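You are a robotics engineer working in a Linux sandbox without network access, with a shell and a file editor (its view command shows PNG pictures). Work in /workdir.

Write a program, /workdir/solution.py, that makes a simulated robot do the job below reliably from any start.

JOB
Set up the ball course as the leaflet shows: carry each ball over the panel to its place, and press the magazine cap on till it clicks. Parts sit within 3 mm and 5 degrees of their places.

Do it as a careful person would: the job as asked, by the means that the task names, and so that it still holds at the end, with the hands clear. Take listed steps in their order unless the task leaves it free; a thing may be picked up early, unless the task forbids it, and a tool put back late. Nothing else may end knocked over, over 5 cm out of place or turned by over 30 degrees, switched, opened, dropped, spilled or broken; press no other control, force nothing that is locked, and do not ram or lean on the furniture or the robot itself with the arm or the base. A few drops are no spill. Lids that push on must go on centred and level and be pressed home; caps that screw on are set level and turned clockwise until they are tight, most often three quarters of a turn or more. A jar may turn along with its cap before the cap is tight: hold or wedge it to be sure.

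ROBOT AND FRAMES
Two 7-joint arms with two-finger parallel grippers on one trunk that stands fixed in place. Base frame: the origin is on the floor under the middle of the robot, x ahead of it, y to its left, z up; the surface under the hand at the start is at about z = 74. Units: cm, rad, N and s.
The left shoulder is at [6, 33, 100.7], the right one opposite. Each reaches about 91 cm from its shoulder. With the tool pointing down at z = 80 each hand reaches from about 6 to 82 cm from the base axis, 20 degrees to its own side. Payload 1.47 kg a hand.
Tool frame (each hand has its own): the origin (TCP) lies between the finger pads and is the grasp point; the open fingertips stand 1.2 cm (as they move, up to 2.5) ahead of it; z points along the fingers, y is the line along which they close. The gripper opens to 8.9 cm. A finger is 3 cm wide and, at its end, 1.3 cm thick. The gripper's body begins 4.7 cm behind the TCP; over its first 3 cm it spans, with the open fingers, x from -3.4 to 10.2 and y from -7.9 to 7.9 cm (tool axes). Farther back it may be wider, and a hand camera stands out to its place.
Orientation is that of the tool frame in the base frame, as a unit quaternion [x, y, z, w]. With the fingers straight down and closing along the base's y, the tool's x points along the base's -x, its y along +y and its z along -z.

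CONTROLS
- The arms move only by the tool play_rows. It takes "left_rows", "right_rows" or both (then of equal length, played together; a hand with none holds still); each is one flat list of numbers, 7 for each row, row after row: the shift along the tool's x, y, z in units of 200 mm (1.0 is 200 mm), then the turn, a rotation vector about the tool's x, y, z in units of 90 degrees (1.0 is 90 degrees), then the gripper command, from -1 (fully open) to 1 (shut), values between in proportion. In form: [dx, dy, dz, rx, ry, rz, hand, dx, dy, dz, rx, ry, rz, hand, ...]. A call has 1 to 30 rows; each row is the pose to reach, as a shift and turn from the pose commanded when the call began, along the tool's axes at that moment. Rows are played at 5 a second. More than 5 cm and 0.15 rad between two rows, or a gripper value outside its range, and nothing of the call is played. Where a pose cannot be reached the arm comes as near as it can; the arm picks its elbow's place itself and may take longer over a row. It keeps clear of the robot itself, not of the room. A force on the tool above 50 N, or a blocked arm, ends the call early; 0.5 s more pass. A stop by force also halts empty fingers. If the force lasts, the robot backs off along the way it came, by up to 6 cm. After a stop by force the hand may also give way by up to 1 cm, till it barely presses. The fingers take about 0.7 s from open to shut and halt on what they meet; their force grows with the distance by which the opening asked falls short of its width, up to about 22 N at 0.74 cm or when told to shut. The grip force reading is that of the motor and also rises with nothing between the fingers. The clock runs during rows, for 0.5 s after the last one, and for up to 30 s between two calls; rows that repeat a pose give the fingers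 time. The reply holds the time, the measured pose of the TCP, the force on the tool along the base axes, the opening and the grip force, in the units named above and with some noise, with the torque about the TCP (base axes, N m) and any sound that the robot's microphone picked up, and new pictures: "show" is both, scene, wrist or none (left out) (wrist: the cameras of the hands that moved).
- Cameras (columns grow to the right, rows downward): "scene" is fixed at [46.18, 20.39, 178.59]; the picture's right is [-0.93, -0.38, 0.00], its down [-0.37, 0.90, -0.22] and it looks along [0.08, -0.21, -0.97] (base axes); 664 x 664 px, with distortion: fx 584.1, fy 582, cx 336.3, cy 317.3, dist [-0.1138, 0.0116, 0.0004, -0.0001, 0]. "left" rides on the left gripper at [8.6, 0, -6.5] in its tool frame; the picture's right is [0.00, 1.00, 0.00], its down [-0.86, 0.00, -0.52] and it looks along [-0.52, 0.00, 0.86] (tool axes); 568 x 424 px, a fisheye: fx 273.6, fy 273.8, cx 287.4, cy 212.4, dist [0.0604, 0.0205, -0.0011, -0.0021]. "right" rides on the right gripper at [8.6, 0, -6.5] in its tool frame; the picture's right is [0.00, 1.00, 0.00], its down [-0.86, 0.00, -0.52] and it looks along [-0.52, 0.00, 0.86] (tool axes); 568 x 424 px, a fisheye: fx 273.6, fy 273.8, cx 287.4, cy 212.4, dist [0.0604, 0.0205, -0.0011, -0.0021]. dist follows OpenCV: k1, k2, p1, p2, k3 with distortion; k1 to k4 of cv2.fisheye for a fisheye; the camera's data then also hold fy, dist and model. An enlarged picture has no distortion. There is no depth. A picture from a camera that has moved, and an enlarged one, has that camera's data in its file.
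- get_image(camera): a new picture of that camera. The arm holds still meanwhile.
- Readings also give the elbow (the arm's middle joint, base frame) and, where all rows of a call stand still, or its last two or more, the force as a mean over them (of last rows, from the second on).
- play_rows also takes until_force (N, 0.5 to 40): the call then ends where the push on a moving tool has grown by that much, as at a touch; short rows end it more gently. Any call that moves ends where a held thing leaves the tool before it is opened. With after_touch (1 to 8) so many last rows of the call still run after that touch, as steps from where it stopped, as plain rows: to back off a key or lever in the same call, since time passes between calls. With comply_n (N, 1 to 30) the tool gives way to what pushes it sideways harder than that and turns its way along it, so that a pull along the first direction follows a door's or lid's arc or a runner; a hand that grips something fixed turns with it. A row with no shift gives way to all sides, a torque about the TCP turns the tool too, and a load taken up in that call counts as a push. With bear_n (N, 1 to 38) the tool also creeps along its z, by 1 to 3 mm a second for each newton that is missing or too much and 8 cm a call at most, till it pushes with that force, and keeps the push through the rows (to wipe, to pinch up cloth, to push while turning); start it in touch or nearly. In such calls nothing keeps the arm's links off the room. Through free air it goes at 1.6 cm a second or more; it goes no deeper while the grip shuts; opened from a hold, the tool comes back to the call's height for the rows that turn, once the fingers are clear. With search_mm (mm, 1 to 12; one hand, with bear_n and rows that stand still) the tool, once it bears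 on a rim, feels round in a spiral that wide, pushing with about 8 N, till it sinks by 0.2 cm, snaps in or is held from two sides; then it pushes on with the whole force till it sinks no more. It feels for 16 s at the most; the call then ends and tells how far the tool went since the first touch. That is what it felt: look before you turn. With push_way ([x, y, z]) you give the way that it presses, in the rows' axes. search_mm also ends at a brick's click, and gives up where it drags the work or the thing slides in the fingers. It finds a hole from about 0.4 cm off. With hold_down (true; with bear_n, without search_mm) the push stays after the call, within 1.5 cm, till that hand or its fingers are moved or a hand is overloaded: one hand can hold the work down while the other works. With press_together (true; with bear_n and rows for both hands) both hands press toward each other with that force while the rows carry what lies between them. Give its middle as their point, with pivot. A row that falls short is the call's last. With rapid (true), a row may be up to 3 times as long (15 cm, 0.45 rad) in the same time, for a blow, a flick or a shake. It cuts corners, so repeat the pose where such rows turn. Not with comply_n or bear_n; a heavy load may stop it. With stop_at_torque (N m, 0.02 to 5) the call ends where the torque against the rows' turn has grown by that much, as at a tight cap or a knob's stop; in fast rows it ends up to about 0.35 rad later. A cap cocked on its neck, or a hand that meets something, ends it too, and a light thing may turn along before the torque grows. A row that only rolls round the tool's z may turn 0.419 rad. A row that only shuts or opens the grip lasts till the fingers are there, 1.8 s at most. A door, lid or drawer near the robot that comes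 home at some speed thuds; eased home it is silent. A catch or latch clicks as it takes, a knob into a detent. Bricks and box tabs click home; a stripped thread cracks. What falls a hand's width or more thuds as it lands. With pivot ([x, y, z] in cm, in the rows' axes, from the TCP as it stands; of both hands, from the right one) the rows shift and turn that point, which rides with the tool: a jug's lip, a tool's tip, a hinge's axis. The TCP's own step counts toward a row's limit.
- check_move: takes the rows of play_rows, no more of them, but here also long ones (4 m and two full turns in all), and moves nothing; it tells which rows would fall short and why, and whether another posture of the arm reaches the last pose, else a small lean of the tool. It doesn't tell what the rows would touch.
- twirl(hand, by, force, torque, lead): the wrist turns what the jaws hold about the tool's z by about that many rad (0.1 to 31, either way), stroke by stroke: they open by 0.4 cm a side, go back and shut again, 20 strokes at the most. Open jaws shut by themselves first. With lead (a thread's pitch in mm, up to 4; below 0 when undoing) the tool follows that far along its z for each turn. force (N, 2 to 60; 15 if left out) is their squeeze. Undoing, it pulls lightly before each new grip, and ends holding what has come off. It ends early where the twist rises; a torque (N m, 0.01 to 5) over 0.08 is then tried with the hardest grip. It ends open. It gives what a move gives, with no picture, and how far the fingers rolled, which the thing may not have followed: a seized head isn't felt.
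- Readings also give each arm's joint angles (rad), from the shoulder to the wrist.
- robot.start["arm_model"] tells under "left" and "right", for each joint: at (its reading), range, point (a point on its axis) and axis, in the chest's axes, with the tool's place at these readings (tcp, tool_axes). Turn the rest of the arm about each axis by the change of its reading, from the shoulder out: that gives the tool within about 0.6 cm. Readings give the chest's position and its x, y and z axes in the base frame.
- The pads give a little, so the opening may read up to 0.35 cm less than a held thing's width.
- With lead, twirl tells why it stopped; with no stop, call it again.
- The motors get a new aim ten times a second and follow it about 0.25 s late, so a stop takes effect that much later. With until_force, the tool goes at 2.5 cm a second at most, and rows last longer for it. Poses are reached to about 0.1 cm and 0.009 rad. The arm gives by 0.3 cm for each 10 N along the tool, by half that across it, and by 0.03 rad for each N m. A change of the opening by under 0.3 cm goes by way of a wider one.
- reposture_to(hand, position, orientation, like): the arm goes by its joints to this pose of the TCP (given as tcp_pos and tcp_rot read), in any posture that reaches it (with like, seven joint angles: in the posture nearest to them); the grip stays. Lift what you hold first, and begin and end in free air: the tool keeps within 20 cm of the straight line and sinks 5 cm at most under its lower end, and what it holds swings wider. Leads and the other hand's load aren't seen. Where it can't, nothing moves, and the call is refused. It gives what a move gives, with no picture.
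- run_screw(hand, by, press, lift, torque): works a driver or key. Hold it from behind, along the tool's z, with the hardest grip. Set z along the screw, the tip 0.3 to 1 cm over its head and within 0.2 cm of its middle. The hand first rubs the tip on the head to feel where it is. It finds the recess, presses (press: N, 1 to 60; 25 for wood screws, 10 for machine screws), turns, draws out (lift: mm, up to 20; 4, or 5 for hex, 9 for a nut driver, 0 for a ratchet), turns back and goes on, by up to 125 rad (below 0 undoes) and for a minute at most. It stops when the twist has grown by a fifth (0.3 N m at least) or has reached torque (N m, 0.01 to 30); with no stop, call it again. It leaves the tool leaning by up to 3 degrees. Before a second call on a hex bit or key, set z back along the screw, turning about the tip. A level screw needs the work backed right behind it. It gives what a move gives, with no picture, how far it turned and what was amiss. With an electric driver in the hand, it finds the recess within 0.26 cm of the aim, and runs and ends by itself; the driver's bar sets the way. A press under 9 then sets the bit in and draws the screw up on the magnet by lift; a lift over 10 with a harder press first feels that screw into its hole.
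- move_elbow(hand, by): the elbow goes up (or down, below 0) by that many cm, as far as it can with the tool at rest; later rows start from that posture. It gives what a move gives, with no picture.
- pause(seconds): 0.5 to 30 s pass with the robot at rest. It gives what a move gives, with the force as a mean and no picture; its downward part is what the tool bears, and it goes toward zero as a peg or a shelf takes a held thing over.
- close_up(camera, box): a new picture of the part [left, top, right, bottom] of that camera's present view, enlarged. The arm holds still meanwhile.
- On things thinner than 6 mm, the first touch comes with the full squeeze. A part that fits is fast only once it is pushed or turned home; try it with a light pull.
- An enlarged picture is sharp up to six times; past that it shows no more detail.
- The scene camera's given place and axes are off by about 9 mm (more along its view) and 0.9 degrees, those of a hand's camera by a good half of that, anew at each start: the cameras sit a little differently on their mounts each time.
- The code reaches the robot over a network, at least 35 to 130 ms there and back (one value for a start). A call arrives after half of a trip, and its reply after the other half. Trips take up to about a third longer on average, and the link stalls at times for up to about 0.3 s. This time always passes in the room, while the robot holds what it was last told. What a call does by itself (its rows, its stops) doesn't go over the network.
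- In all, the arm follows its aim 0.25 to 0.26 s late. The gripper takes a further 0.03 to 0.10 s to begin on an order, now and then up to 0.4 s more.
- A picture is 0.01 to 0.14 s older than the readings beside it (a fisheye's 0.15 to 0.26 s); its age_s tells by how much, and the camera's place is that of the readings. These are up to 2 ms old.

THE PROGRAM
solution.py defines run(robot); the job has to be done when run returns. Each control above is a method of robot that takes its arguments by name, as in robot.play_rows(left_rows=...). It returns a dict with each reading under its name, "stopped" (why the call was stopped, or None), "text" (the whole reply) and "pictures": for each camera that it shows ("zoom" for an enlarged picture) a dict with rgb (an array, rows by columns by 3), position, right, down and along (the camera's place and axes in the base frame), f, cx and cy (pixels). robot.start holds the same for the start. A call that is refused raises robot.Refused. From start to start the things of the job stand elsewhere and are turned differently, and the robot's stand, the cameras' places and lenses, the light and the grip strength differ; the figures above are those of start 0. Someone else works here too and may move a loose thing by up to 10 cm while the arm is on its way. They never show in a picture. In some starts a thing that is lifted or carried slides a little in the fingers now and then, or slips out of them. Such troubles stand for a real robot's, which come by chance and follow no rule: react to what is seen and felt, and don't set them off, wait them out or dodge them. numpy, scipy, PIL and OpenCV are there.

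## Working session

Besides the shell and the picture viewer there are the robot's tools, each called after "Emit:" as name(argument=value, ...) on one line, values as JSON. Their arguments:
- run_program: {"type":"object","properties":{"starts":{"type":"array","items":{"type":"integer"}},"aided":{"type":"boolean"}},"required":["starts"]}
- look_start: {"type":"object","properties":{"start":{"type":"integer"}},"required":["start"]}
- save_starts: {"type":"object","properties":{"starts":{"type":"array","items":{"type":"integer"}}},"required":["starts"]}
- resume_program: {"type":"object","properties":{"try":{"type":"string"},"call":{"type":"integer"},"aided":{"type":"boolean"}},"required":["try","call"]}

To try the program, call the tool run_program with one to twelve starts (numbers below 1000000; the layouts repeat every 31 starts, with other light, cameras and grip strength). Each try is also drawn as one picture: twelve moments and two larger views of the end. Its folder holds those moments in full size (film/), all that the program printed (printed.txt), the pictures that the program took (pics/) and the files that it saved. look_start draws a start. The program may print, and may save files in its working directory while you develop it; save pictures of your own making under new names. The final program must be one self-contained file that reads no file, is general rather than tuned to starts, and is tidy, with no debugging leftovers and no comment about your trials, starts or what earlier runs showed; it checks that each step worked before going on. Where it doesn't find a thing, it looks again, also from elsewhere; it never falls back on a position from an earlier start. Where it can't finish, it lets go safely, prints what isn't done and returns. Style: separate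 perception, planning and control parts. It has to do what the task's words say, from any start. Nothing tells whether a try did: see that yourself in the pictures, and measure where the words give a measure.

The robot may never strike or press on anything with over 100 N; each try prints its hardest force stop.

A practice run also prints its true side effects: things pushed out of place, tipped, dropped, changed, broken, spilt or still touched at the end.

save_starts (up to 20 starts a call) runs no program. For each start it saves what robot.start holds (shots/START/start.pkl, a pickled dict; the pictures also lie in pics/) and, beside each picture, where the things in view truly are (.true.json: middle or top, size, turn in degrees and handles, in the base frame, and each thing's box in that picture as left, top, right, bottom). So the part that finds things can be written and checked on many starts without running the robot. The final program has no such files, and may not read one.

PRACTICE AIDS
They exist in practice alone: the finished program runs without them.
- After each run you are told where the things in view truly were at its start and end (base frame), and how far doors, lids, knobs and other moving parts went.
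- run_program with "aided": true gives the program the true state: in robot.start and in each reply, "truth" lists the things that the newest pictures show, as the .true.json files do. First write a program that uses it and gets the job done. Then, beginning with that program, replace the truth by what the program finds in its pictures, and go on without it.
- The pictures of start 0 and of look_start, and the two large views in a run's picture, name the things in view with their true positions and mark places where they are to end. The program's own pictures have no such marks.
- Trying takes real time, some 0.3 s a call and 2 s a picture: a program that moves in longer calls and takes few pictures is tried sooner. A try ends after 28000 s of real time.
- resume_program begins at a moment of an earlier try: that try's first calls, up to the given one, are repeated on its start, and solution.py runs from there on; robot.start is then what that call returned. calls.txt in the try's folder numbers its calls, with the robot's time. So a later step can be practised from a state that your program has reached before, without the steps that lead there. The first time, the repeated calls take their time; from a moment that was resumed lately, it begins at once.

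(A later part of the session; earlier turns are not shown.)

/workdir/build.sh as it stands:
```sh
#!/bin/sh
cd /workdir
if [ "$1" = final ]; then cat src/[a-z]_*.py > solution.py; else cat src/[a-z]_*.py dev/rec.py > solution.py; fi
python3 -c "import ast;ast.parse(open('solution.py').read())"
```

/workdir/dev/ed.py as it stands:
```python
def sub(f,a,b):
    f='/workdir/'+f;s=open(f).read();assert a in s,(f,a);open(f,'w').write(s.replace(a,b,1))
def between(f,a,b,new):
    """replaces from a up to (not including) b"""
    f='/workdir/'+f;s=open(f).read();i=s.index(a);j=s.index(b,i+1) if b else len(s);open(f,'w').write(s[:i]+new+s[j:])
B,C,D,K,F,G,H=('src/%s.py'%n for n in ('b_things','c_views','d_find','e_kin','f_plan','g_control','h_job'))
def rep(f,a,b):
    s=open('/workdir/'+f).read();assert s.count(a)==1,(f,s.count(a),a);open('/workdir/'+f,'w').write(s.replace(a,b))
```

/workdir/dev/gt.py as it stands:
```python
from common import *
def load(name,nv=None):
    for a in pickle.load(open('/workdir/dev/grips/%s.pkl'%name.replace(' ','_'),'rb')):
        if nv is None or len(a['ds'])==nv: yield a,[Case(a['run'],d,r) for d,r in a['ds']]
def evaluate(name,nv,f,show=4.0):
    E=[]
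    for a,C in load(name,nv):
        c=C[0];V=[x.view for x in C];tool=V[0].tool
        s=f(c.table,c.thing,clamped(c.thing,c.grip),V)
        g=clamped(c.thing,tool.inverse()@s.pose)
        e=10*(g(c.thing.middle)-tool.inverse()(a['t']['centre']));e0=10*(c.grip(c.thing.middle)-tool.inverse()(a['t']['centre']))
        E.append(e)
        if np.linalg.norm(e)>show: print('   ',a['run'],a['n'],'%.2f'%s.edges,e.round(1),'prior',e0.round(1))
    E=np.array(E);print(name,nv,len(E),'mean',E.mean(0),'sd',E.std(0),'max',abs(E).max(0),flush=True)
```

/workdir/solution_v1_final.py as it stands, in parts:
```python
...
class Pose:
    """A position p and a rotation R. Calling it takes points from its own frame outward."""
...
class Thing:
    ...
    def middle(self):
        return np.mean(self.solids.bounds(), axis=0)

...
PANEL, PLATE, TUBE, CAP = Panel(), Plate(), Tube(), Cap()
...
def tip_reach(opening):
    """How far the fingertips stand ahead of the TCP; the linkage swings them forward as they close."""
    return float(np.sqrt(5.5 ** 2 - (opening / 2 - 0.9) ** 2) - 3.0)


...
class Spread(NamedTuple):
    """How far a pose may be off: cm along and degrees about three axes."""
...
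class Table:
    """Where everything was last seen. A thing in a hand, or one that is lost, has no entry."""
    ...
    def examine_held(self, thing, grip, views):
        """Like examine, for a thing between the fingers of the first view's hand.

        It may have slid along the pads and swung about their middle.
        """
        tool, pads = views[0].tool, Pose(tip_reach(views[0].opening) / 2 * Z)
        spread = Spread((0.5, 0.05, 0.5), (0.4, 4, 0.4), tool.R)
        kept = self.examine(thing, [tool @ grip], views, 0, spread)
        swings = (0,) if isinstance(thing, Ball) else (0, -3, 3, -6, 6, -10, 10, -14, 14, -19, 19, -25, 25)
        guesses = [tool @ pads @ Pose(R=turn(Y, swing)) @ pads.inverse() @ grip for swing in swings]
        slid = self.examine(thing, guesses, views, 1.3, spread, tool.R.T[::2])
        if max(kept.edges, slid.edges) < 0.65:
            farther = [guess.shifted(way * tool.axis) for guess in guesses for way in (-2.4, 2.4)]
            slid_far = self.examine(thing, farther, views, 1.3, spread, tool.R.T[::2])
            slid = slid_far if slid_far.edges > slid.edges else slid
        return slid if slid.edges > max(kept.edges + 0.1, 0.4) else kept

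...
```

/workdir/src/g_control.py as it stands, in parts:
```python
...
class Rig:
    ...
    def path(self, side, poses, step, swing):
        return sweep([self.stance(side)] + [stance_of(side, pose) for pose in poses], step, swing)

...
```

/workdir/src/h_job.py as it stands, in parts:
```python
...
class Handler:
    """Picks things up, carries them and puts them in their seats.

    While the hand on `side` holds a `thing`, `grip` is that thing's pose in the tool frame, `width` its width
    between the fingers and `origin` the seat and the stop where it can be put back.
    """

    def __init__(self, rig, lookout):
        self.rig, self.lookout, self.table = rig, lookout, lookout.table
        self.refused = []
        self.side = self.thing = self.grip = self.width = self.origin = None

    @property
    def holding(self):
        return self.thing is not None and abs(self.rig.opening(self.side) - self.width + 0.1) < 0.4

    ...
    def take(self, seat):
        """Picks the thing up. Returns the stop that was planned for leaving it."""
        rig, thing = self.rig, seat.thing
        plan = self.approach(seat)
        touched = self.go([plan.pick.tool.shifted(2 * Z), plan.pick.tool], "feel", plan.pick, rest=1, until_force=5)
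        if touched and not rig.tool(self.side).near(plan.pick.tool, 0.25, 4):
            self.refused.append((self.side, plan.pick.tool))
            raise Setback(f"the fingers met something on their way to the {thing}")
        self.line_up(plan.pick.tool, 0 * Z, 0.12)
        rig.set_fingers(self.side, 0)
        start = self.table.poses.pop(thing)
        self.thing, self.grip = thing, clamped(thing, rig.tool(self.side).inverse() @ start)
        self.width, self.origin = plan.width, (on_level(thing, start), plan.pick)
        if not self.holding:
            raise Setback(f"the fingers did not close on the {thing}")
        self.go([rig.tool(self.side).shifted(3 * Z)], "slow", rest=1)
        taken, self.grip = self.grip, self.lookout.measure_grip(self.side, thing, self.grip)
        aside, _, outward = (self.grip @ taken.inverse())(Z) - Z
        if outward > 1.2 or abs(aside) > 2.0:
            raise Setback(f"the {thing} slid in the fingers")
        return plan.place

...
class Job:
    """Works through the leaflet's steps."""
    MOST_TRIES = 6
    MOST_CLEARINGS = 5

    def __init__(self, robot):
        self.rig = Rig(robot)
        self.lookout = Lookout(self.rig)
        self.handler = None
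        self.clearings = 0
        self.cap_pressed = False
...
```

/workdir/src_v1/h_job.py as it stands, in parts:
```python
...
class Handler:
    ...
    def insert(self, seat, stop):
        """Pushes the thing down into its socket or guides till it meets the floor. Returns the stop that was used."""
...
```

```bash
cd /workdir/dev && cat > /tmp/e.py <<'EOF'
from ed import *
rep(D,'''        It may have slid along the pads and swung about their middle.
        """
        tool, pads = views[0].tool, Pose(tip_reach(views[0].opening) / 2 * Z)
        spread = Spread((0.5, 0.05, 0.5), (0.4, 4, 0.4), tool.R)
''','''        It may have slid along the pads and swung about their middle. That hand sees the plate edge-on, which
        tells too little about its distance to let the fit roam.
        """
        tool, pads = views[0].tool, Pose(tip_reach(views[0].opening) / 2 * Z)
        play = 0.1 if thing is PLATE and len(views) == 1 else 0.5
        spread = Spread((play, 0.05, play), (0.4, 4, 0.4), tool.R)
''')
rep(H,'''        if outward > 1.2 or abs(aside) > 2.0:
            raise''','''        if (outward > 1.2 or abs(aside) > 2.0) and self.regrips[thing] < self.MOST_REGRIPS:
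            self.regrips[thing] += 1
            raise''')
rep(H,'''    between the fingers and `origin` the seat and the stop where it can be put back.
    """
''','''    between the fingers and `origin` the seat and the stop where it can be put back.
    """
    MOST_REGRIPS = 3
''')
rep(H,"        self.refused = []\n","        self.refused, self.regrips = [], Counter()\n")
rep(H,"MOST_TRIES = 6","MOST_TRIES = 8")
EOF
python3 -c "import sys;sys.path.insert(0,'.');exec(open('/tmp/e.py').read())"
cat > /tmp/a.py <<'EOF'
from gt import *
evaluate('hurdle plate',1,Table.examine_held,2)
EOF
python3 -c "import sys;sys.path.insert(0,'.');exec(open('/tmp/a.py').read())"
```

```text
    032_start186 34 0.95 [-1.5 -0.5  2.1] prior [ 0.1 -0.5 -0.1]
    032_start203 35 0.95 [-1.8 -0.4  1.1] prior [-0.9 -0.4  0.6]
    032_start211 64 0.93 [-1.1 -0.1  2.1] prior [-0.7 -0.1  0.7]
    032_start213 35 0.95 [-1.1  0.3  3.2] prior [-0.7  0.3 -0.6]
    034_start218 66 0.97 [-0.9 -0.5  3.5] prior [-0.3 -0.5 -0.3]
    034_start219 34 0.95 [-1.6 -0.   2.5] prior [-0.8 -0.   0.5]
    034_start228 35 0.95 [-1.6 -0.6  3.2] prior [-0.9 -0.6  0.9]
    034_start233 34 0.93 [-0.5 -0.3  2.9] prior [ 0.1 -0.3  0.1]
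    035_start252 56 0.95 [-1.6 -0.   1.9] prior [-1.1 -0.  -0.3]
    040_start278 34 0.91 [-0.7 -0.4  2.7] prior [-0.7 -0.4 -0.2]
    040_start278 67 0.91 [-0.6  0.3  2.8] prior [-0.3  0.3  0.7]
    040_start278 99 0.93 [-0.2  0.2  2.1] prior [0.6 0.2 0. ]
    040_start278 132 0.96 [-0.9 -0.2  2.5] prior [-0.6 -0.2  0.4]
    040_start278 164 0.85 [-0.6 -0.6  2.5] prior [-0.5 -0.6  0.2]
    040_start278 196 0.93 [-1.1  0.   2.6] prior [-0.6  0.   0.4]
    040_start279 34 0.96 [-0.8  0.   2.1] prior [-0.4  0.   0.2]
    040_start296 34 1.00 [-1.2 -0.4  2.9] prior [-0.9 -0.4  0.3]
hurdle plate 1 56 mean [-0.68 -0.03  1.21] sd [0.56 0.34 1.  ] max [1.78 0.66 3.49]
```

```bash
cd /workdir && ./build.sh
```

```text
(no output)
```

Emit:
run_program(starts=[278,280,281,282,284,285,286,288,289,290,291,292], aided=true)

```text
start 278: the program ran to its end; ended at 717 s after 360 calls; force stops 0; side effects: none; picture: runs/041_start278/film.png
truly, at the start (base frame, cm): magazine tube middle [73.2, 32.4, 80.1], turned 83.0 degrees; tall ball stand middle [77.4, 10.8, 79.4], turned 6.0 degrees; short ball stand middle [66.7, 38.9, 77.4], turned -2.0 degrees; hurdle plate middle [46.0, 16.7, 79.0], turned -88.0 degrees; practice ball middle [57.0, -22.9, 76.4], turned -117.0 degrees; practice ball middle [76.9, -15.3, 75.9], turned -122.0 degrees; practice ball middle [54.8, 0.5, 75.9], turned -161.0 degrees; practice ball middle [55.5, -9.6, 75.9], turned -92.0 degrees; practice ball middle [45.0, -29.3, 75.9], turned 60.0 degrees; magazine cap middle [55.9, 28.4, 74.9], turned 106.0 degrees; parts rack middle [45.7, 23.7, 75.3], turned -88.0 degrees; ball rack middle [60.8, -27.8, 74.5], turned -83.0 degrees
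truly, at the end (base frame, cm): magazine tube middle [65.5, 16.5, 83.7], turned 62.0 degrees; tall ball stand middle [69.5, -6.0, 82.8], turned -24.0 degrees; short ball stand middle [61.5, -6.0, 80.8], turned -120.0 degrees; hurdle plate middle [65.5, 5.0, 81.2], turned 0.0 degrees; practice ball middle [65.6, 16.4, 79.5], turned -148.0 degrees; practice ball middle [65.4, 16.7, 83.3], turned -67.0 degrees; practice ball middle [69.5, -6.0, 89.6], turned -72.0 degrees; practice ball middle [61.5, -6.0, 85.6], turned 90.0 degrees; magazine cap middle [65.5, 16.5, 89.9], turned 106.0 degrees; parts rack middle [45.7, 23.7, 75.3], turned -88.0 degrees
The ball course is set up.
real 1221 cpu 233

start 280: the program ran to its end; ended at 459 s after 290 calls; force stops 0; side effects: none; picture: runs/041_start280/film.png
truly, at the start (base frame, cm): magazine tube middle [78.4, 20.9, 80.1], turned 93.0 degrees; tall ball stand middle [58.5, 20.0, 79.4], turned 0.0 degrees; short ball stand middle [73.9, -0.2, 77.4], turned -23.0 degrees; hurdle plate middle [40.0, 4.8, 79.0], turned -97.0 degrees; practice ball middle [37.3, -22.8, 75.9], turned 115.0 degrees; practice ball middle [41.4, -7.3, 75.9], turned 67.0 degrees; practice ball middle [67.7, -18.9, 75.9], turned -108.0 degrees; practice ball middle [47.2, -32.7, 76.4], turned -32.0 degrees; practice ball middle [45.6, -47.0, 75.9], turned 47.0 degrees; magazine cap middle [56.1, 28.0, 74.9], turned 147.0 degrees; parts rack middle [40.9, 11.7, 75.3], turned -97.0 degrees; ball rack middle [52.7, -32.6, 74.5], turned -93.0 degrees; ring binder middle [77.5, -62.0, 89.9], turned -90.0 degrees
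truly, at the end (base frame, cm): magazine tube middle [55.5, 6.5, 83.7], turned 72.0 degrees; tall ball stand middle [59.5, -16.0, 82.8], turned -30.0 degrees; short ball stand middle [51.5, -16.0, 80.8], turned -32.0 degrees; hurdle plate middle [55.6, -5.0, 81.2], turned -180.0 degrees; practice ball middle [55.4, 6.6, 79.5], turned 135.0 degrees; practice ball middle [55.7, 6.4, 83.3], turned 71.0 degrees; practice ball middle [55.4, 6.6, 87.1], turned -88.0 degrees; practice ball middle [59.5, -16.0, 89.6], turned -1.0 degrees; practice ball middle [51.5, -16.0, 85.6], turned 88.0 degrees; magazine cap middle [55.5, 6.5, 89.9], turned 136.0 degrees; ball rack middle [52.7, -32.6, 74.5], turned -93.0 degrees
The ball course is set up.
real 867 cpu 112

start 281: the program ran to its end; ended at 574 s after 354 calls; force stops 0; side effects: none; picture: runs/041_start281/film.png
truly, at the start (base frame, cm): magazine tube middle [71.0, 35.7, 80.1], turned -48.0 degrees; tall ball stand middle [67.8, 23.3, 79.4], turned -71.0 degrees; short ball stand middle [36.5, -14.5, 77.4], turned 28.0 degrees; hurdle plate middle [47.1, 13.0, 79.0], turned -90.0 degrees; practice ball middle [79.6, -13.5, 75.9], turned -167.0 degrees; practice ball middle [50.2, -10.4, 75.9], turned 29.0 degrees; practice ball middle [42.2, -26.4, 75.9], turned 44.0 degrees; practice ball middle [56.4, -23.5, 76.4], turned 11.0 degrees; practice ball middle [64.0, -37.1, 75.9], turned 30.0 degrees; magazine cap middle [58.1, 36.2, 74.9], turned 90.0 degrees; parts rack middle [47.0, 20.0, 75.3], turned -90.0 degrees; ball rack middle [56.5, -23.5, 74.5], turned -90.0 degrees
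truly, at the end (base frame, cm): magazine tube middle [60.5, 16.5, 83.7], turned -68.0 degrees; tall ball stand middle [64.5, -6.0, 82.8], turned -121.0 degrees; short ball stand middle [56.5, -6.0, 80.8], turned 7.0 degrees; hurdle plate middle [60.6, 5.1, 81.2], turned 0.0 degrees; practice ball middle [60.6, 16.6, 79.5], turned -137.0 degrees; practice ball middle [64.5, -5.9, 89.6], turned -39.0 degrees; practice ball middle [56.5, -6.0, 85.6], turned 70.0 degrees; magazine cap middle [60.5, 16.5, 89.9], turned 80.0 degrees
Setback: the short stand is no longer where it was.
The ball course is set up.
real 1066 cpu 164

start 282: the program ran to its end; ended at 462 s after 304 calls; force stops 0; side effects: none; picture: runs/041_start282/film.png
truly, at the start (base frame, cm): magazine tube middle [63.7, 25.3, 80.1], turned -6.0 degrees; tall ball stand middle [39.2, 36.6, 79.4], turned 46.0 degrees; short ball stand middle [45.6, -7.4, 77.4], turned -132.0 degrees; hurdle plate middle [39.1, 19.6, 79.0], turned -115.0 degrees; practice ball middle [40.3, -30.0, 75.9], turned 165.0 degrees; practice ball middle [36.5, -2.7, 75.9], turned -146.0 degrees; practice ball middle [69.0, -10.2, 75.9], turned -99.0 degrees; practice ball middle [69.7, -27.3, 76.4], turned -91.0 degrees; practice ball middle [50.4, -37.5, 75.9], turned -15.0 degrees; magazine cap middle [60.5, 41.7, 74.9], turned -88.0 degrees; ball rack middle [60.0, -22.0, 74.5], turned -81.0 degrees; parts rack middle [42.0, 25.9, 75.3], turned -115.0 degrees; ring binder middle [77.5, -52.0, 89.9], turned -90.0 degrees
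truly, at the end (base frame, cm): magazine tube middle [55.5, 16.5, 83.7], turned -16.0 degrees; tall ball stand middle [59.5, -6.0, 82.8], turned -1.0 degrees; short ball stand middle [51.5, -6.0, 80.8], turned -133.0 degrees; hurdle plate middle [55.6, 5.0, 81.2], turned -180.0 degrees; practice ball middle [55.5, 16.4, 79.5], turned -156.0 degrees; practice ball middle [55.4, 16.7, 83.3], turned -124.0 degrees; practice ball middle [59.5, -6.0, 89.6], turned -21.0 degrees; practice ball middle [51.5, -6.0, 85.6], turned 15.0 degrees; magazine cap middle [55.5, 16.5, 89.9], turned -132.0 degrees; parts rack middle [42.0, 25.9, 75.3], turned -115.0 degrees
The ball course is set up.
real 903 cpu 117

start 284: the program ran to its end; ended at 467 s after 303 calls; force stops 0; side effects: none; picture: runs/041_start284/film.png
truly, at the start (base frame, cm): magazine tube middle [49.0, 21.8, 80.1], turned 41.0 degrees; tall ball stand middle [46.4, -12.3, 79.4], turned 55.0 degrees; short ball stand middle [38.0, 11.3, 78.2], turned -180.0 degrees; hurdle plate middle [40.8, -1.0, 79.0], turned -90.0 degrees; practice ball middle [35.6, -19.4, 75.9], turned 80.0 degrees; practice ball middle [67.4, -22.9, 75.9], turned -79.0 degrees; practice ball middle [48.2, -28.8, 76.4], turned -16.0 degrees; practice ball middle [43.2, -44.3, 75.9], turned -118.0 degrees; practice ball middle [62.4, -43.8, 75.9], turned 59.0 degrees; magazine cap middle [75.3, 22.9, 74.9], turned 2.0 degrees; parts rack middle [40.8, 6.0, 75.3], turned -90.0 degrees; ball rack middle [50.6, -31.3, 74.5], turned -101.0 degrees
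truly, at the end (base frame, cm): magazine tube middle [55.6, 6.5, 83.7], turned 21.0 degrees; tall ball stand middle [59.5, -16.0, 82.8], turned 85.0 degrees; short ball stand middle [51.5, -16.0, 80.8], turned 121.0 degrees; hurdle plate middle [55.6, -5.0, 81.2], turned -180.0 degrees; practice ball middle [55.5, 6.4, 79.5], turned 109.0 degrees; practice ball middle [55.6, 6.7, 83.3], turned -19.0 degrees; practice ball middle [55.5, 6.4, 87.1], turned 26.0 degrees; practice ball middle [59.5, -16.0, 89.6], turned -68.0 degrees; practice ball middle [51.5, -16.0, 85.6], turned 99.0 degrees; magazine cap middle [55.5, 6.6, 90.0], turned -6.0 degrees; ball rack middle [50.6, -31.3, 74.5], turned -101.0 degrees
The ball course is set up.
real 924 cpu 126

start 285: the program ran to its end; ended at 972 s after 569 calls; force stops 0; side effects: none; picture: runs/041_start285/film.png
truly, at the start (base frame, cm): magazine tube middle [42.6, 27.8, 80.1], turned -96.0 degrees; tall ball stand middle [34.5, 28.7, 79.4], turned -93.0 degrees; short ball stand middle [50.7, 24.8, 77.4], turned -142.0 degrees; hurdle plate middle [38.1, 2.1, 79.0], turned -95.0 degrees; practice ball middle [39.9, -8.7, 75.9], turned -89.0 degrees; practice ball middle [33.5, -12.1, 75.9], turned -79.0 degrees; practice ball middle [64.2, -10.9, 75.9], turned 28.0 degrees; practice ball middle [32.5, -22.6, 75.9], turned 173.0 degrees; practice ball middle [41.0, -44.8, 75.9], turned 117.0 degrees; magazine cap middle [61.0, 22.9, 74.9], turned -120.0 degrees; parts rack middle [38.6, 9.1, 75.3], turned -95.0 degrees; ball rack middle [46.5, -28.5, 74.5], turned -90.0 degrees; leaflet middle [80.1, 11.2, 87.3], turned -92.0 degrees
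truly, at the end (base frame, cm): magazine tube middle [50.5, 11.5, 83.7], turned -115.0 degrees; tall ball stand middle [54.5, -11.0, 82.8], turned 131.0 degrees; short ball stand middle [46.5, -11.0, 80.8], turned 98.0 degrees; hurdle plate middle [50.5, 0.0, 81.2], turned -180.0 degrees; practice ball middle [50.6, 11.6, 79.5], turned -59.0 degrees; practice ball middle [50.4, 11.4, 83.3], turned -21.0 degrees; practice ball middle [54.5, -11.0, 89.6], turned 143.0 degrees; practice ball middle [46.5, -11.0, 85.6], turned 164.0 degrees; magazine cap middle [50.5, 11.5, 89.9], turned -138.0 degrees; ball rack middle [46.5, -28.5, 74.5], turned -90.0 degrees
Setback: no hand can take the short stand to its place.
Setback: no hand can take the orange ball to its place.
Setback: no hand can take the green ball to its place.
The ball course is set up.
real 1342 cpu 204

start 286: the program ran to its end; ended at 510 s after 321 calls; force stops 0; side effects: none; picture: runs/041_start286/film.png
truly, at the start (base frame, cm): magazine tube middle [66.3, -4.3, 80.1], turned 176.0 degrees; tall ball stand middle [43.7, 33.8, 79.4], turned -93.0 degrees; short ball stand middle [38.3, -10.5, 77.4], turned 5.0 degrees; hurdle plate middle [41.1, 3.4, 79.0], turned -94.0 degrees; practice ball middle [36.9, -22.8, 75.9], turned 6.0 degrees; practice ball middle [50.3, -43.2, 75.9], turned -155.0 degrees; practice ball middle [67.0, -27.5, 75.9], turned -133.0 degrees; practice ball middle [41.8, -46.6, 75.9], turned -158.0 degrees; practice ball middle [45.0, -18.5, 75.9], turned 144.0 degrees; magazine cap middle [64.6, 14.9, 74.9], turned 64.0 degrees; ball rack middle [51.5, -33.5, 74.5], turned -90.0 degrees; parts rack middle [41.5, 10.4, 75.3], turned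 -94.0 degrees; ring binder middle [77.5, -62.0, 89.9], turned -90.0 degrees
truly, at the end (base frame, cm): magazine tube middle [55.5, 6.5, 83.7], turned -164.0 degrees; tall ball stand middle [59.5, -16.0, 82.8], turned -142.0 degrees; short ball stand middle [51.5, -16.0, 80.8], turned -5.0 degrees; hurdle plate middle [55.5, -5.0, 81.2], turned -180.0 degrees; practice ball middle [55.5, 6.7, 79.5], turned 14.0 degrees; practice ball middle [55.4, 6.4, 83.3], turned -27.0 degrees; practice ball middle [59.5, -16.0, 89.6], turned -138.0 degrees; practice ball middle [51.5, -16.0, 85.6], turned 151.0 degrees; magazine cap middle [55.5, 6.5, 89.9], turned 13.0 degrees; ball rack middle [51.5, -33.5, 74.5], turned -90.0 degrees
Setback: the tall stand slipped out of the fingers.
The ball course is set up.
real 975 cpu 135

start 288: the program ran to its end; ended at 466 s after 297 calls; force stops 0; side effects: none; picture: runs/041_start288/film.png
truly, at the start (base frame, cm): magazine tube middle [55.9, 25.0, 80.1], turned 135.0 degrees; tall ball stand middle [47.2, 18.5, 79.4], turned 96.0 degrees; short ball stand middle [65.8, 36.7, 77.4], turned -57.0 degrees; hurdle plate middle [37.2, 8.4, 79.0], turned -90.0 degrees; practice ball middle [63.4, -38.4, 75.9], turned 139.0 degrees; practice ball middle [69.2, -6.0, 75.9], turned -139.0 degrees; practice ball middle [41.8, -10.8, 75.9], turned 61.0 degrees; practice ball middle [71.1, -26.7, 75.9], turned -114.0 degrees; practice ball middle [31.9, -3.3, 75.9], turned -158.0 degrees; magazine cap middle [47.3, 32.9, 74.9], turned 165.0 degrees; parts rack middle [37.2, 15.4, 75.3], turned -90.0 degrees; ball rack middle [51.5, -28.5, 74.5], turned -90.0 degrees
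truly, at the end (base frame, cm): magazine tube middle [55.5, 11.5, 83.7], turned 125.0 degrees; tall ball stand middle [59.5, -11.0, 82.8], turned 36.0 degrees; short ball stand middle [51.5, -11.0, 80.8], turned -100.0 degrees; hurdle plate middle [55.6, 0.0, 81.2], turned -180.0 degrees; practice ball middle [55.3, 11.4, 79.5], turned -152.0 degrees; practice ball middle [55.6, 11.6, 83.3], turned 151.0 degrees; practice ball middle [59.5, -11.0, 89.6], turned -114.0 degrees; practice ball middle [51.5, -11.0, 85.6], turned 162.0 degrees; magazine cap middle [55.5, 11.5, 89.9], turned 136.0 degrees
The ball course is set up.
real 825 cpu 98

start 289: the program ran to its end; ended at 699 s after 304 calls; force stops 0; side effects: none; picture: runs/041_start289/film.png
truly, at the start (base frame, cm): magazine tube middle [72.0, 34.8, 80.1], turned 31.0 degrees; tall ball stand middle [49.1, 7.8, 79.4], turned -16.0 degrees; short ball stand middle [47.5, -8.0, 77.4], turned 130.0 degrees; hurdle plate middle [41.0, 7.9, 79.0], turned -98.0 degrees; practice ball middle [62.3, -34.6, 75.9], turned -136.0 degrees; practice ball middle [37.6, -3.1, 75.9], turned 37.0 degrees; practice ball middle [41.3, -18.8, 75.9], turned -46.0 degrees; practice ball middle [62.2, -14.4, 75.9], turned -17.0 degrees; practice ball middle [69.3, -26.2, 75.9], turned -71.0 degrees; magazine cap middle [52.6, 36.6, 74.9], turned 168.0 degrees; ball rack middle [56.5, -23.5, 74.5], turned -90.0 degrees; parts rack middle [42.0, 14.9, 75.3], turned -98.0 degrees
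truly, at the end (base frame, cm): magazine tube middle [60.5, 16.5, 83.7], turned 13.0 degrees; tall ball stand middle [64.5, -6.0, 82.8], turned 4.0 degrees; short ball stand middle [56.5, -6.0, 80.8], turned 156.0 degrees; hurdle plate middle [60.4, 5.0, 81.2], turned 0.0 degrees; practice ball middle [60.5, 16.4, 79.5], turned -36.0 degrees; practice ball middle [60.4, 16.7, 83.3], turned 55.0 degrees; practice ball middle [64.5, -6.0, 89.6], turned 112.0 degrees; practice ball middle [56.5, -6.0, 85.6], turned -30.0 degrees; magazine cap middle [60.5, 16.5, 89.9], turned 139.0 degrees
The ball course is set up.
real 1332 cpu 357

start 290: the program ran to its end; ended at 447 s after 300 calls; force stops 0; side effects: none; picture: runs/041_start290/film.png
truly, at the start (base frame, cm): magazine tube middle [70.8, 35.3, 80.1], turned -38.0 degrees; tall ball stand middle [56.0, 1.9, 79.4], turned -118.0 degrees; short ball stand middle [57.8, 30.3, 77.4], turned -93.0 degrees; hurdle plate middle [49.5, 22.2, 79.0], turned -89.0 degrees; practice ball middle [45.2, -25.4, 75.9], turned -117.0 degrees; practice ball middle [65.0, -34.8, 75.9], turned 55.0 degrees; practice ball middle [45.4, -15.8, 75.9], turned 82.0 degrees; practice ball middle [75.0, -18.6, 75.9], turned -96.0 degrees; practice ball middle [44.8, 2.8, 75.9], turned 26.0 degrees; magazine cap middle [69.5, 44.1, 74.9], turned 50.0 degrees; parts rack middle [49.3, 29.2, 75.3], turned -89.0 degrees; ball rack middle [61.5, -18.5, 74.5], turned -90.0 degrees
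truly, at the end (base frame, cm): magazine tube middle [65.5, 21.4, 83.7], turned -48.0 degrees; tall ball stand middle [69.5, -1.0, 82.8], turned -78.0 degrees; short ball stand middle [61.5, -1.0, 80.8], turned -124.0 degrees; hurdle plate middle [65.5, 10.0, 81.2], turned 0.0 degrees; practice ball middle [65.6, 21.4, 79.5], turned -52.0 degrees; practice ball middle [65.3, 21.5, 83.3], turned 121.0 degrees; practice ball middle [69.5, -1.0, 89.6], turned -66.0 degrees; practice ball middle [61.5, -1.0, 85.6], turned 26.0 degrees; magazine cap middle [65.5, 21.4, 89.9], turned 40.0 degrees; parts rack middle [49.3, 29.2, 75.3], turned -89.0 degrees
The ball course is set up.
real 809 cpu 92

start 291: the program ran to its end; ended at 470 s after 284 calls; force stops 0; side effects: none; picture: runs/041_start291/film.png
truly, at the start (base frame, cm): magazine tube middle [60.6, 40.4, 80.1], turned 102.0 degrees; tall ball stand middle [69.4, 11.6, 79.4], turned 93.0 degrees; short ball stand middle [54.7, 32.7, 77.4], turned -112.0 degrees; hurdle plate middle [44.3, 10.2, 79.0], turned -88.0 degrees; practice ball middle [65.0, -29.9, 76.4], turned -72.0 degrees; practice ball middle [40.2, -26.7, 75.9], turned -58.0 degrees; practice ball middle [40.6, -4.0, 75.9], turned 92.0 degrees; practice ball middle [50.3, -2.6, 75.9], turned 127.0 degrees; practice ball middle [48.6, -19.3, 75.9], turned 133.0 degrees; magazine cap middle [81.7, 21.4, 74.9], turned -155.0 degrees; ball rack middle [54.9, -31.6, 74.5], turned -91.0 degrees; parts rack middle [44.1, 17.2, 75.3], turned -88.0 degrees
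truly, at the end (base frame, cm): magazine tube middle [60.5, 11.5, 83.7], turned 72.0 degrees; tall ball stand middle [64.5, -11.0, 82.8], turned 54.0 degrees; short ball stand middle [56.5, -11.0, 80.8], turned -152.0 degrees; hurdle plate middle [60.5, 0.0, 81.2], turned -180.0 degrees; practice ball middle [60.6, 11.4, 79.5], turned -35.0 degrees; practice ball middle [64.5, -11.0, 89.6], turned 138.0 degrees; practice ball middle [56.5, -11.0, 85.6], turned 152.0 degrees; magazine cap middle [60.5, 11.5, 89.9], turned -176.0 degrees
The ball course is set up.
real 887 cpu 124

start 292: the program ran to its end; ended at 477 s after 294 calls; force stops 0; side effects: none; picture: runs/041_start292/film.png
truly, at the start (base frame, cm): magazine tube middle [76.4, 7.8, 80.1], turned 104.0 degrees; tall ball stand middle [55.8, -23.1, 79.4], turned 100.0 degrees; short ball stand middle [58.5, 15.8, 77.4], turned -35.0 degrees; hurdle plate middle [50.1, -0.7, 79.0], turned -84.0 degrees; practice ball middle [77.8, -32.2, 75.9], turned 60.0 degrees; practice ball middle [45.6, -35.7, 75.9], turned 12.0 degrees; practice ball middle [45.9, -27.7, 75.9], turned -110.0 degrees; practice ball middle [63.7, -49.8, 75.9], turned -108.0 degrees; practice ball middle [46.2, -12.0, 75.9], turned -76.0 degrees; magazine cap middle [76.2, 19.8, 74.9], turned 128.0 degrees; ball rack middle [61.5, -38.5, 74.5], turned -90.0 degrees
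truly, at the end (base frame, cm): magazine tube middle [65.5, 1.5, 83.7], turned 94.0 degrees; tall ball stand middle [69.5, -21.0, 82.8], turned 100.0 degrees; short ball stand middle [61.5, -21.0, 80.8], turned -75.0 degrees; hurdle plate middle [65.5, -10.0, 81.2], turned -180.0 degrees; practice ball middle [65.4, 1.5, 79.5], turned 83.0 degrees; practice ball middle [65.6, 1.6, 83.3], turned 33.0 degrees; practice ball middle [69.5, -21.0, 89.6], turned -28.0 degrees; practice ball middle [61.5, -21.0, 85.6], turned -97.0 degrees; magazine cap middle [65.5, 1.5, 89.9], turned 107.0 degrees
The ball course is set up.
real 898 cpu 116
```

```bash
cd /workdir && grep -E ">>|PLAN|CLEAR|CANNOT|watch|MOVED|blocked" runs/041_start285/dev.log | cut -c1-150 | tail -n +8 | head -70; grep -B14 "Setback" runs/041_start281/dev.log | cut -c1-150
```

```text
150 249 PLAN cap left 0.6 gap 1.90 [61. 23. 77. 10. -0. -0.] [ 50.  12.  92. -10.  -0.  -0.]
166 276   watch right [ 51. -12.  94.  90.  71.  -0.]
176 291 PLAN short stand left 0.0 gap 1.95 [ 51.  25.  81. -10.   0.   0.] [ 47. -11.  85. -50.   0.  -0.]
186 302 PLAN short stand left 0.0 gap 1.94 [ 51.  25.  81. -10.  -0.   0.] [ 47. -11.  85. -50.   0.  -0.]
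192 305 MOVED [short stand]
192 305 PLAN short stand left 0.9 gap 1.48 [ 28.  30.  81. -10.   0.  -0.] [ 47. -11.  85. -50.   0.  -0.]
198 309 MOVED [short stand]
198 309 PLAN short stand right 5.2 gap -0.51 [ 35.  28.  77. -10.  67.   0.] [ 47. -11.  85.  30. -10.  -0.]
201 318   CANNOT right [ 35.  28.  77. -10.  67.   0.]
201 318 >> BEYOND pick
204 330 >> UNWIND right [-0.37  0.46  0.89  0.78  2.33 -0.74 -2.76]
206 332   CANNOT right [ 35.  28.  77. -10.  67.   0.]
206 332 >> BEYOND pick
206 332 PLAN short stand NONE
206 332 >> Setback: no hand can take the short stand to its place.
211 348 >> UNWIND right [ 0.53  0.71 -1.69  0.84 -1.55 -0.99  2.57]
229 372 >> UNWIND right [ 0.43  0.48 -1.02  0.81 -2.22 -0.76  2.71]
231 376 CLEAR short stand [48.48 30.   73.99]
231 376 PLAN short stand left 3.0 gap -0.48 [ 42.  27.  77. -13.  -7.   0.] [ 48.  31.  81. -60.  70.   0.]
233 409 >> UNWIND right [ 0.43  0.48 -1.04  0.79 -2.21 -0.77  2.72]
248 432 >> UNWIND right [ 0.43  0.48 -1.03  0.8  -2.2  -0.77  2.71]
252 444   CANNOT right [29. 19. 91. 30. 61.  0.]
254 448   watch right [42.  8. 93. 75. 71.  0.]
266 461 PLAN short stand left 0.0 gap 2.00 [49. 30. 81. 20.  1.  0.] [ 47. -11.  85. -50.   0.  -0.]
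269 470 >> UNWIND right [ 0.42  0.48 -1.03  0.79 -2.21 -0.77  2.72]
276 476 MOVED [tall stand]
276 476 PLAN short stand left 0.0 gap 2.00 [49. 30. 81. 20.  1.  0.] [ 47. -11.  85. -50.   0.  -0.]
278 483 >> UNWIND right [ 0.44  0.48 -1.05  0.8  -2.19 -0.77  2.7 ]
293 502 >> UNWIND right [ 0.42  0.49 -1.04  0.78 -2.2  -0.77  2.72]
298 517   watch right [ 46. -34.  93.  90.  71.   0.]
313 534 PLAN tall stand left 3.1 gap 2.00 [35. 28. 77. -8.  7.  0.] [  54.  -12.   88. -140.  -75.    0.]
316 542 >> UNWIND right [ 0.41  0.47 -0.98  0.79 -2.26 -0.75  2.73]
332 566 >> UNWIND right [ 0.41  0.47 -1.    0.79 -2.23 -0.76  2.72]
335 582   watch None [ 30. -46. 110.  -0.  10.  -0.]
345 596 PLAN orange ball right 1.1 gap 2.00 [ 41. -45.  77. -20.  -0.   0.] [ 46. -11.  87.  19.   0.  -0.]
349 604   CANNOT right [ 41. -45.  77. -20.  -0.   0.]
349 604 >> BEYOND place
352 611 >> UNWIND right [ 0.47  0.5  -1.14  0.81 -2.1  -0.79  2.67]
355 613   CANNOT right [ 41. -45.  77. -20.  -0.   0.]
355 613 >> BEYOND place
355 613 PLAN orange ball right 1.2 gap 2.00 [ 41. -45.  77. -20.  -0.   0.] [ 46. -11.  87.  49.   0.  -0.]
358 616   CANNOT right [ 41. -45.  77. -20.  -0.   0.]
358 616 >> BEYOND place
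361 623 >> UNWIND right [ 0.45  0.49 -1.1   0.81 -2.14 -0.78  2.67]
364 626   CANNOT right [ 41. -45.  77. -20.  -0.   0.]
364 626 >> BEYOND place
364 626 PLAN orange ball right 1.2 gap 2.00 [ 41. -45.  77. -20.  -0.   0.] [ 46. -11.  87.  -1.   0.   0.]
367 628   CANNOT right [ 41. -45.  77. -20.  -0.   0.]
367 628 >> BEYOND place
370 635 >> UNWIND right [ 0.45  0.5  -1.1   0.8  -2.15 -0.78  2.69]
373 638   CANNOT right [ 41. -45.  77. -20.  -0.   0.]
373 638 >> BEYOND place
373 638 PLAN orange ball right 1.3 gap 2.00 [ 41. -45.  77. -20.  -0.   0.] [ 46. -11.  87. -21.   0.   0.]
376 641   CANNOT right [ 41. -45.  77. -20.  -0.   0.]
376 641 >> BEYOND place
379 648 >> UNWIND right [ 0.45  0.51 -1.13  0.79 -2.11 -0.8   2.68]
382 651   CANNOT right [ 41. -45.  77. -20.  -0.   0.]
382 651 >> BEYOND place
382 651 PLAN orange ball right 1.6 gap 2.00 [ 41. -45.  77. -20.  -0.   0.] [ 46. -11.  87. -51.   0.   0.]
385 654   CANNOT right [ 41. -45.  77. -20.  -0.   0.]
385 654 >> BEYOND place
388 661 >> UNWIND right [ 0.47  0.5  -1.13  0.82 -2.12 -0.78  2.68]
391 663   CANNOT right [ 41. -45.  77. -20.  -0.   0.]
391 663 >> BEYOND place
391 663 >> Setback: no hand can take the orange ball to its place.
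396 672 >> UNWIND right [ 0.45  0.5  -1.12  0.81 -2.12 -0.79  2.68]
414 696 >> UNWIND right [ 0.4   0.48 -0.98  0.78 -2.25 -0.76  2.73]
416 700 PLAN orange ball right 1.9 gap 2.00 [ 41. -45.  77. -20.  -0.   0.] [ 46. -11.  87.  29.  18.  -0.]
438 745 PLAN green ball right 1.2 gap 1.95 [ 32. -23.  77.  10.  -0.   0.] [ 54. -11.  91.  40.   1.   0.]
441 750   CANNOT right [ 32. -23.  77.  10.  -0.   0.]
203 332    ex green ball 1v 0.56 0.97 [ 0.1  2.4 -0. ] [-0.  0. -0.] at [ 56.46 -23.28  76.4 ] TERR [ 0.6  2.2 -0. ] t96
205 336    ex short stand 1vz 0.02 0.40 [-1.2  1.9 -0. ] [-0. -0.  0.] at [ 36.45 -14.24  74.  ] TERR [-68.5  59.6  19. ] t77
206 336    ex short stand 1v 0.03 0.40 [4.1 6.8 0. ] [-0. -0. -0.] at [ 36.98 -13.74  74.  ] TERR [-63.2  64.6  19. ] t77
206 336 PLAN short stand right 0.0 gap 2.00 [ 37. -14.  81.  30.  -0.  -0.] [57. -6. 85. 30. -0. -0.]
212 339    ex short stand 1v 0.13 0.36 [-5.2  7.9  0. ] [-0. -0. -0.] at [ 36.05 -13.64  74.  ] TERR [-72.5  65.6  19. ] t77
212 339    ex short stand 1v 0.19 1.19 [-2.6  5.7  0. ] [-0. -0. -0.] at [ 43.8  -19.36  74.  ] TERR [ 5.   8.4 19. ] t77
212 339    ex short stand 1v 0.16 0.30 [-28.5   9.3  -0. ] [-0. -0. -0.] at [ 40.72 -17.99  80.8 ] TERR [-25.8  22.1  19. ] t77
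212 339    ex short stand 1v 0.38 0.00 [ 7.1  3.7 -0. ] [-0.  0.  0.] at [ 56.78 -20.05  81.3 ] TERR [134.8   1.5  24. ] t77
212 339    ex short stand 1v 0.24 0.60 [-10.7  15.    5. ] [   0.    0. 2619.] at [ 45.44 -20.63  75.27] TERR [ 38.  -32.9   5.4] t77
212 339    ex short stand 1v 0.22 -0.14 [22.9 -5.   0. ] [  0.  -0. 351.] at [ 57.35 -25.33  75.27] TERR [129.1 -20.2   5.4] t77
212 339    ex short stand 1v 0.25 0.00 [ -9.1 -46.3   0. ] [   0.   -0. 2266.] at [ 53.96 -28.61  75.27] TERR [118.  -53.    5.4] t77
212 339    ex green ball 1v 0.58 0.99 [-0.1  2.3 -0. ] [-0.  0.  0.] at [ 56.44 -23.29  76.4 ] TERR [ 0.4  2.1 -0. ] t96
214 345    ex short stand 1vz 0.03 0.39 [-3.   3.9  0. ] [-0. -0.  0.] at [ 36.27 -14.03  74.  ] TERR [-70.3  61.7  19. ] t77
215 345    ex short stand 1v 0.02 0.40 [ 4.4 -7.8  0. ] [-0. -0.  0.] at [ 37.01 -15.21  74.  ] TERR [-62.9  49.9  19. ] t77
215 345 >> Setback: the short stand is no longer where it was.
```

```bash
cd /workdir; ls; wc -l src/*.py; cat build.sh; cat src/g_control.py
```

```text
build.sh
dev
pics
runs
shots
solution.py
solution_v1_final.py
src
src_v1
src_v2
src_v3
start0
v
   240 src/a_head.py
   282 src/b_things.py
   297 src/c_views.py
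   242 src/d_find.py
    83 src/e_kin.py
   417 src/f_plan.py
   133 src/g_control.py
   552 src/h_job.py
  2246 total
#!/bin/sh
cd /workdir
if [ "$1" = final ]; then cat src/[a-z]_*.py > solution.py; else cat src/[a-z]_*.py dev/rec.py > solution.py; fi
python3 -c "import ast;ast.parse(open('solution.py').read())"


# ======================================================================================
# Control
# ======================================================================================

class Setback(Exception):
    """Something did not go as planned; the step may be tried again."""


class Rig:
    """The robot's arms and cameras, with their latest readings. A pace is the cm and degrees of one row."""
    PACES = {"quick": (9.0, 18.0), "steady": (2.5, 6.0), "slow": (2.0, 4.0), "feel": (0.45, 1.5), "creep": (0.15, 1.0)}
    MOST_ROWS, MOST_CALLS = 30, 8

    def __init__(self, robot):
        self.robot, self.readings = robot, dict(robot.start)
        self.cameras = {name: Camera(name) for name in ("scene", *SIDES)}
        self.asked_opening = dict.fromkeys(SIDES, OPEN)
        self.clicks = 0

    def tool(self, side):
        return Pose(self.readings[side + "_tcp_pos"], Rotation.from_quat(self.readings[side + "_tcp_rot"]).as_matrix())

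    def opening(self, side):
        return self.readings[side + "_opening"]

    def stance(self, side):
        return stance_of(side, self.tool(side), SIDES[side] * np.degrees(self.readings[side + "_joint angles"][6]))

    def hand(self, side):
        return join([HAND_BODY, fingers(self.opening(side))]).placed(self.tool(side))

    def view(self, camera, picture):
        if camera not in SIDES:
            return View(picture, self.cameras[camera])
        return View(picture, self.cameras[camera], self.tool(camera), self.opening(camera), self.hand(other(camera)))

    def start_views(self):
        return [self.view(name, picture) for name, picture in self.robot.start["pictures"].items()]

    def look(self, camera):
        return self.view(camera, self.robot.get_image(camera=camera)["pictures"][camera])

    def close_up(self, side, points, margin=1.0):
        """An enlarged view of the points from a hand's camera."""
        eye = self.tool(side) @ CAMERA_MOUNT
        place = dict(zip(("position", "right", "down", "along"), (eye.p, *eye.R.T)))
        wide = View({**self.robot.start["pictures"][side], **place}, Camera(side))
        pixels = wide.project(points)
        half = np.clip(np.ptp(pixels, axis=0).max() / 2 + margin * wide.scale_at(points.mean(0)), 48, 170)
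        middle = np.clip((pixels.min(0) + pixels.max(0)) / 2, half, wide.size - half)
        frame = [int(edge) for edge in (*(middle - half), *(middle + half))]
        return self.view(side, self.robot.close_up(camera=side, box=frame)["pictures"]["zoom"])

    def rows(self, steps):
        """The rows for poses that are given for each hand in its present tool frame."""
        length, rows = max(map(len, steps.values())), {}
        for side, poses in steps.items():
            grip = float(np.clip(1 - 2 * self.asked_opening[side] / OPEN, -1, 1))
            poses = poses + poses[-1:] * (length - len(poses))
            rows[side + "_rows"] = [float(v) for p in poses for v in (*p.p / 20, *rotvec(p.R) / (np.pi / 2), grip)]
        return rows

    def can_follow(self, side, poses):
        """Tells whether the arm, as it stands now, would get through these poses."""
        steps = [self.tool(side).inverse() @ pose for pose in self.path(side, poses, 40.0, 90.0)]
        with suppress(self.robot.Refused):
            return "short" not in self.robot.check_move(**self.rows({side: steps}))["text"]
        return True

    def wrist_flipped(self, side):
        return self.readings[side + "_joint angles"][5] < 0

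    def stretch(self, side):
        """Stretches the arm out high, where wound-up joints can turn back to the middle of their ranges.

        A move by joints swings the hand about, so it first rises well above all that stands on the table.
        """
        pose = stance(SHOULDERS[side] + (66, 0, 34), 0, 77)
        self.shift({side: (pose.p[2] - 5 - self.tool(side).p[2]) * Z}, "steady")
        orientation = Rotation.from_matrix(pose.R).as_quat().tolist()
        with suppress(self.robot.Refused):
            self.readings.update(self.robot.reposture_to(hand=side, position=pose.p.tolist(), orientation=orientation,
                                                         like=[0, 0, 0, 1.7, 0, 0.1, 0]))

    def play(self, steps, **options):
        """Plays one call's rows, and counts the clicks that are heard."""
        try:
            reply = self.robot.play_rows(**self.rows(steps), **options)
        except self.robot.Refused as refusal:
            raise Setback(f"a move was refused ({refusal})") from refusal
        self.readings.update(reply)
        self.clicks += any(word in str(reply.get("heard")) for word in ("click", "snap"))
        return reply

    def path(self, side, poses, step, swing):
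        return sweep([self.stance(side)] + [stance_of(side, pose) for pose in poses], step, swing)

    def move(self, routes, pace="steady", rest=2, **options):
        """Takes each given hand through its list of poses and lets it come to rest. Returns the last reply."""
        paths = {side: self.path(side, poses, *self.PACES[pace]) for side, poses in routes.items()}
        paths = {side: poses + poses[-1:] * rest for side, poses in paths.items()}
        if pace == "quick":
            options["rapid"] = True
        for _ in range(self.MOST_CALLS):
            steps = {side: [self.tool(side).inverse() @ pose for pose in poses] for side, poses in paths.items()}
            overturned = [i for poses in steps.values() for i, p in enumerate(poses) if not p.near(Pose(), np.inf, 160)]
            count = max(1, min([self.MOST_ROWS, *overturned]))
            reply = self.play({side: poses[:count] for side, poses in steps.items()}, **options)
            paths = {side: self.path(side, [poses[count]], *self.PACES[pace]) + poses[count + 1:]
                     for side, poses in paths.items() if poses[count:]}
            if reply["stopped"] or not paths:
                break
        return reply

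    def shift(self, shifts, pace, rest=2, **options):
        """Moves each given hand straight by a vector of the base frame, without turning it. Returns the last reply."""
        count = max(1, int(np.ceil(max(map(np.linalg.norm, shifts.values())) / self.PACES[pace][0])))
        shares = np.r_[np.arange(count + 1) / count, np.ones(rest)]
        if pace == "quick":
            options["rapid"] = True
        for done in range(0, len(shares) - 1, self.MOST_ROWS):
            ahead = shares[done + 1:][:self.MOST_ROWS] - shares[done]
            reply = self.play({side: [Pose(share * shift @ self.tool(side).R) for share in ahead]
                               for side, shift in shifts.items()}, **options)
            if reply["stopped"]:
                break
        return reply

    def set_fingers(self, side, opening):
        self.asked_opening[side] = opening
        self.play({side: [Pose()] * 2})
```

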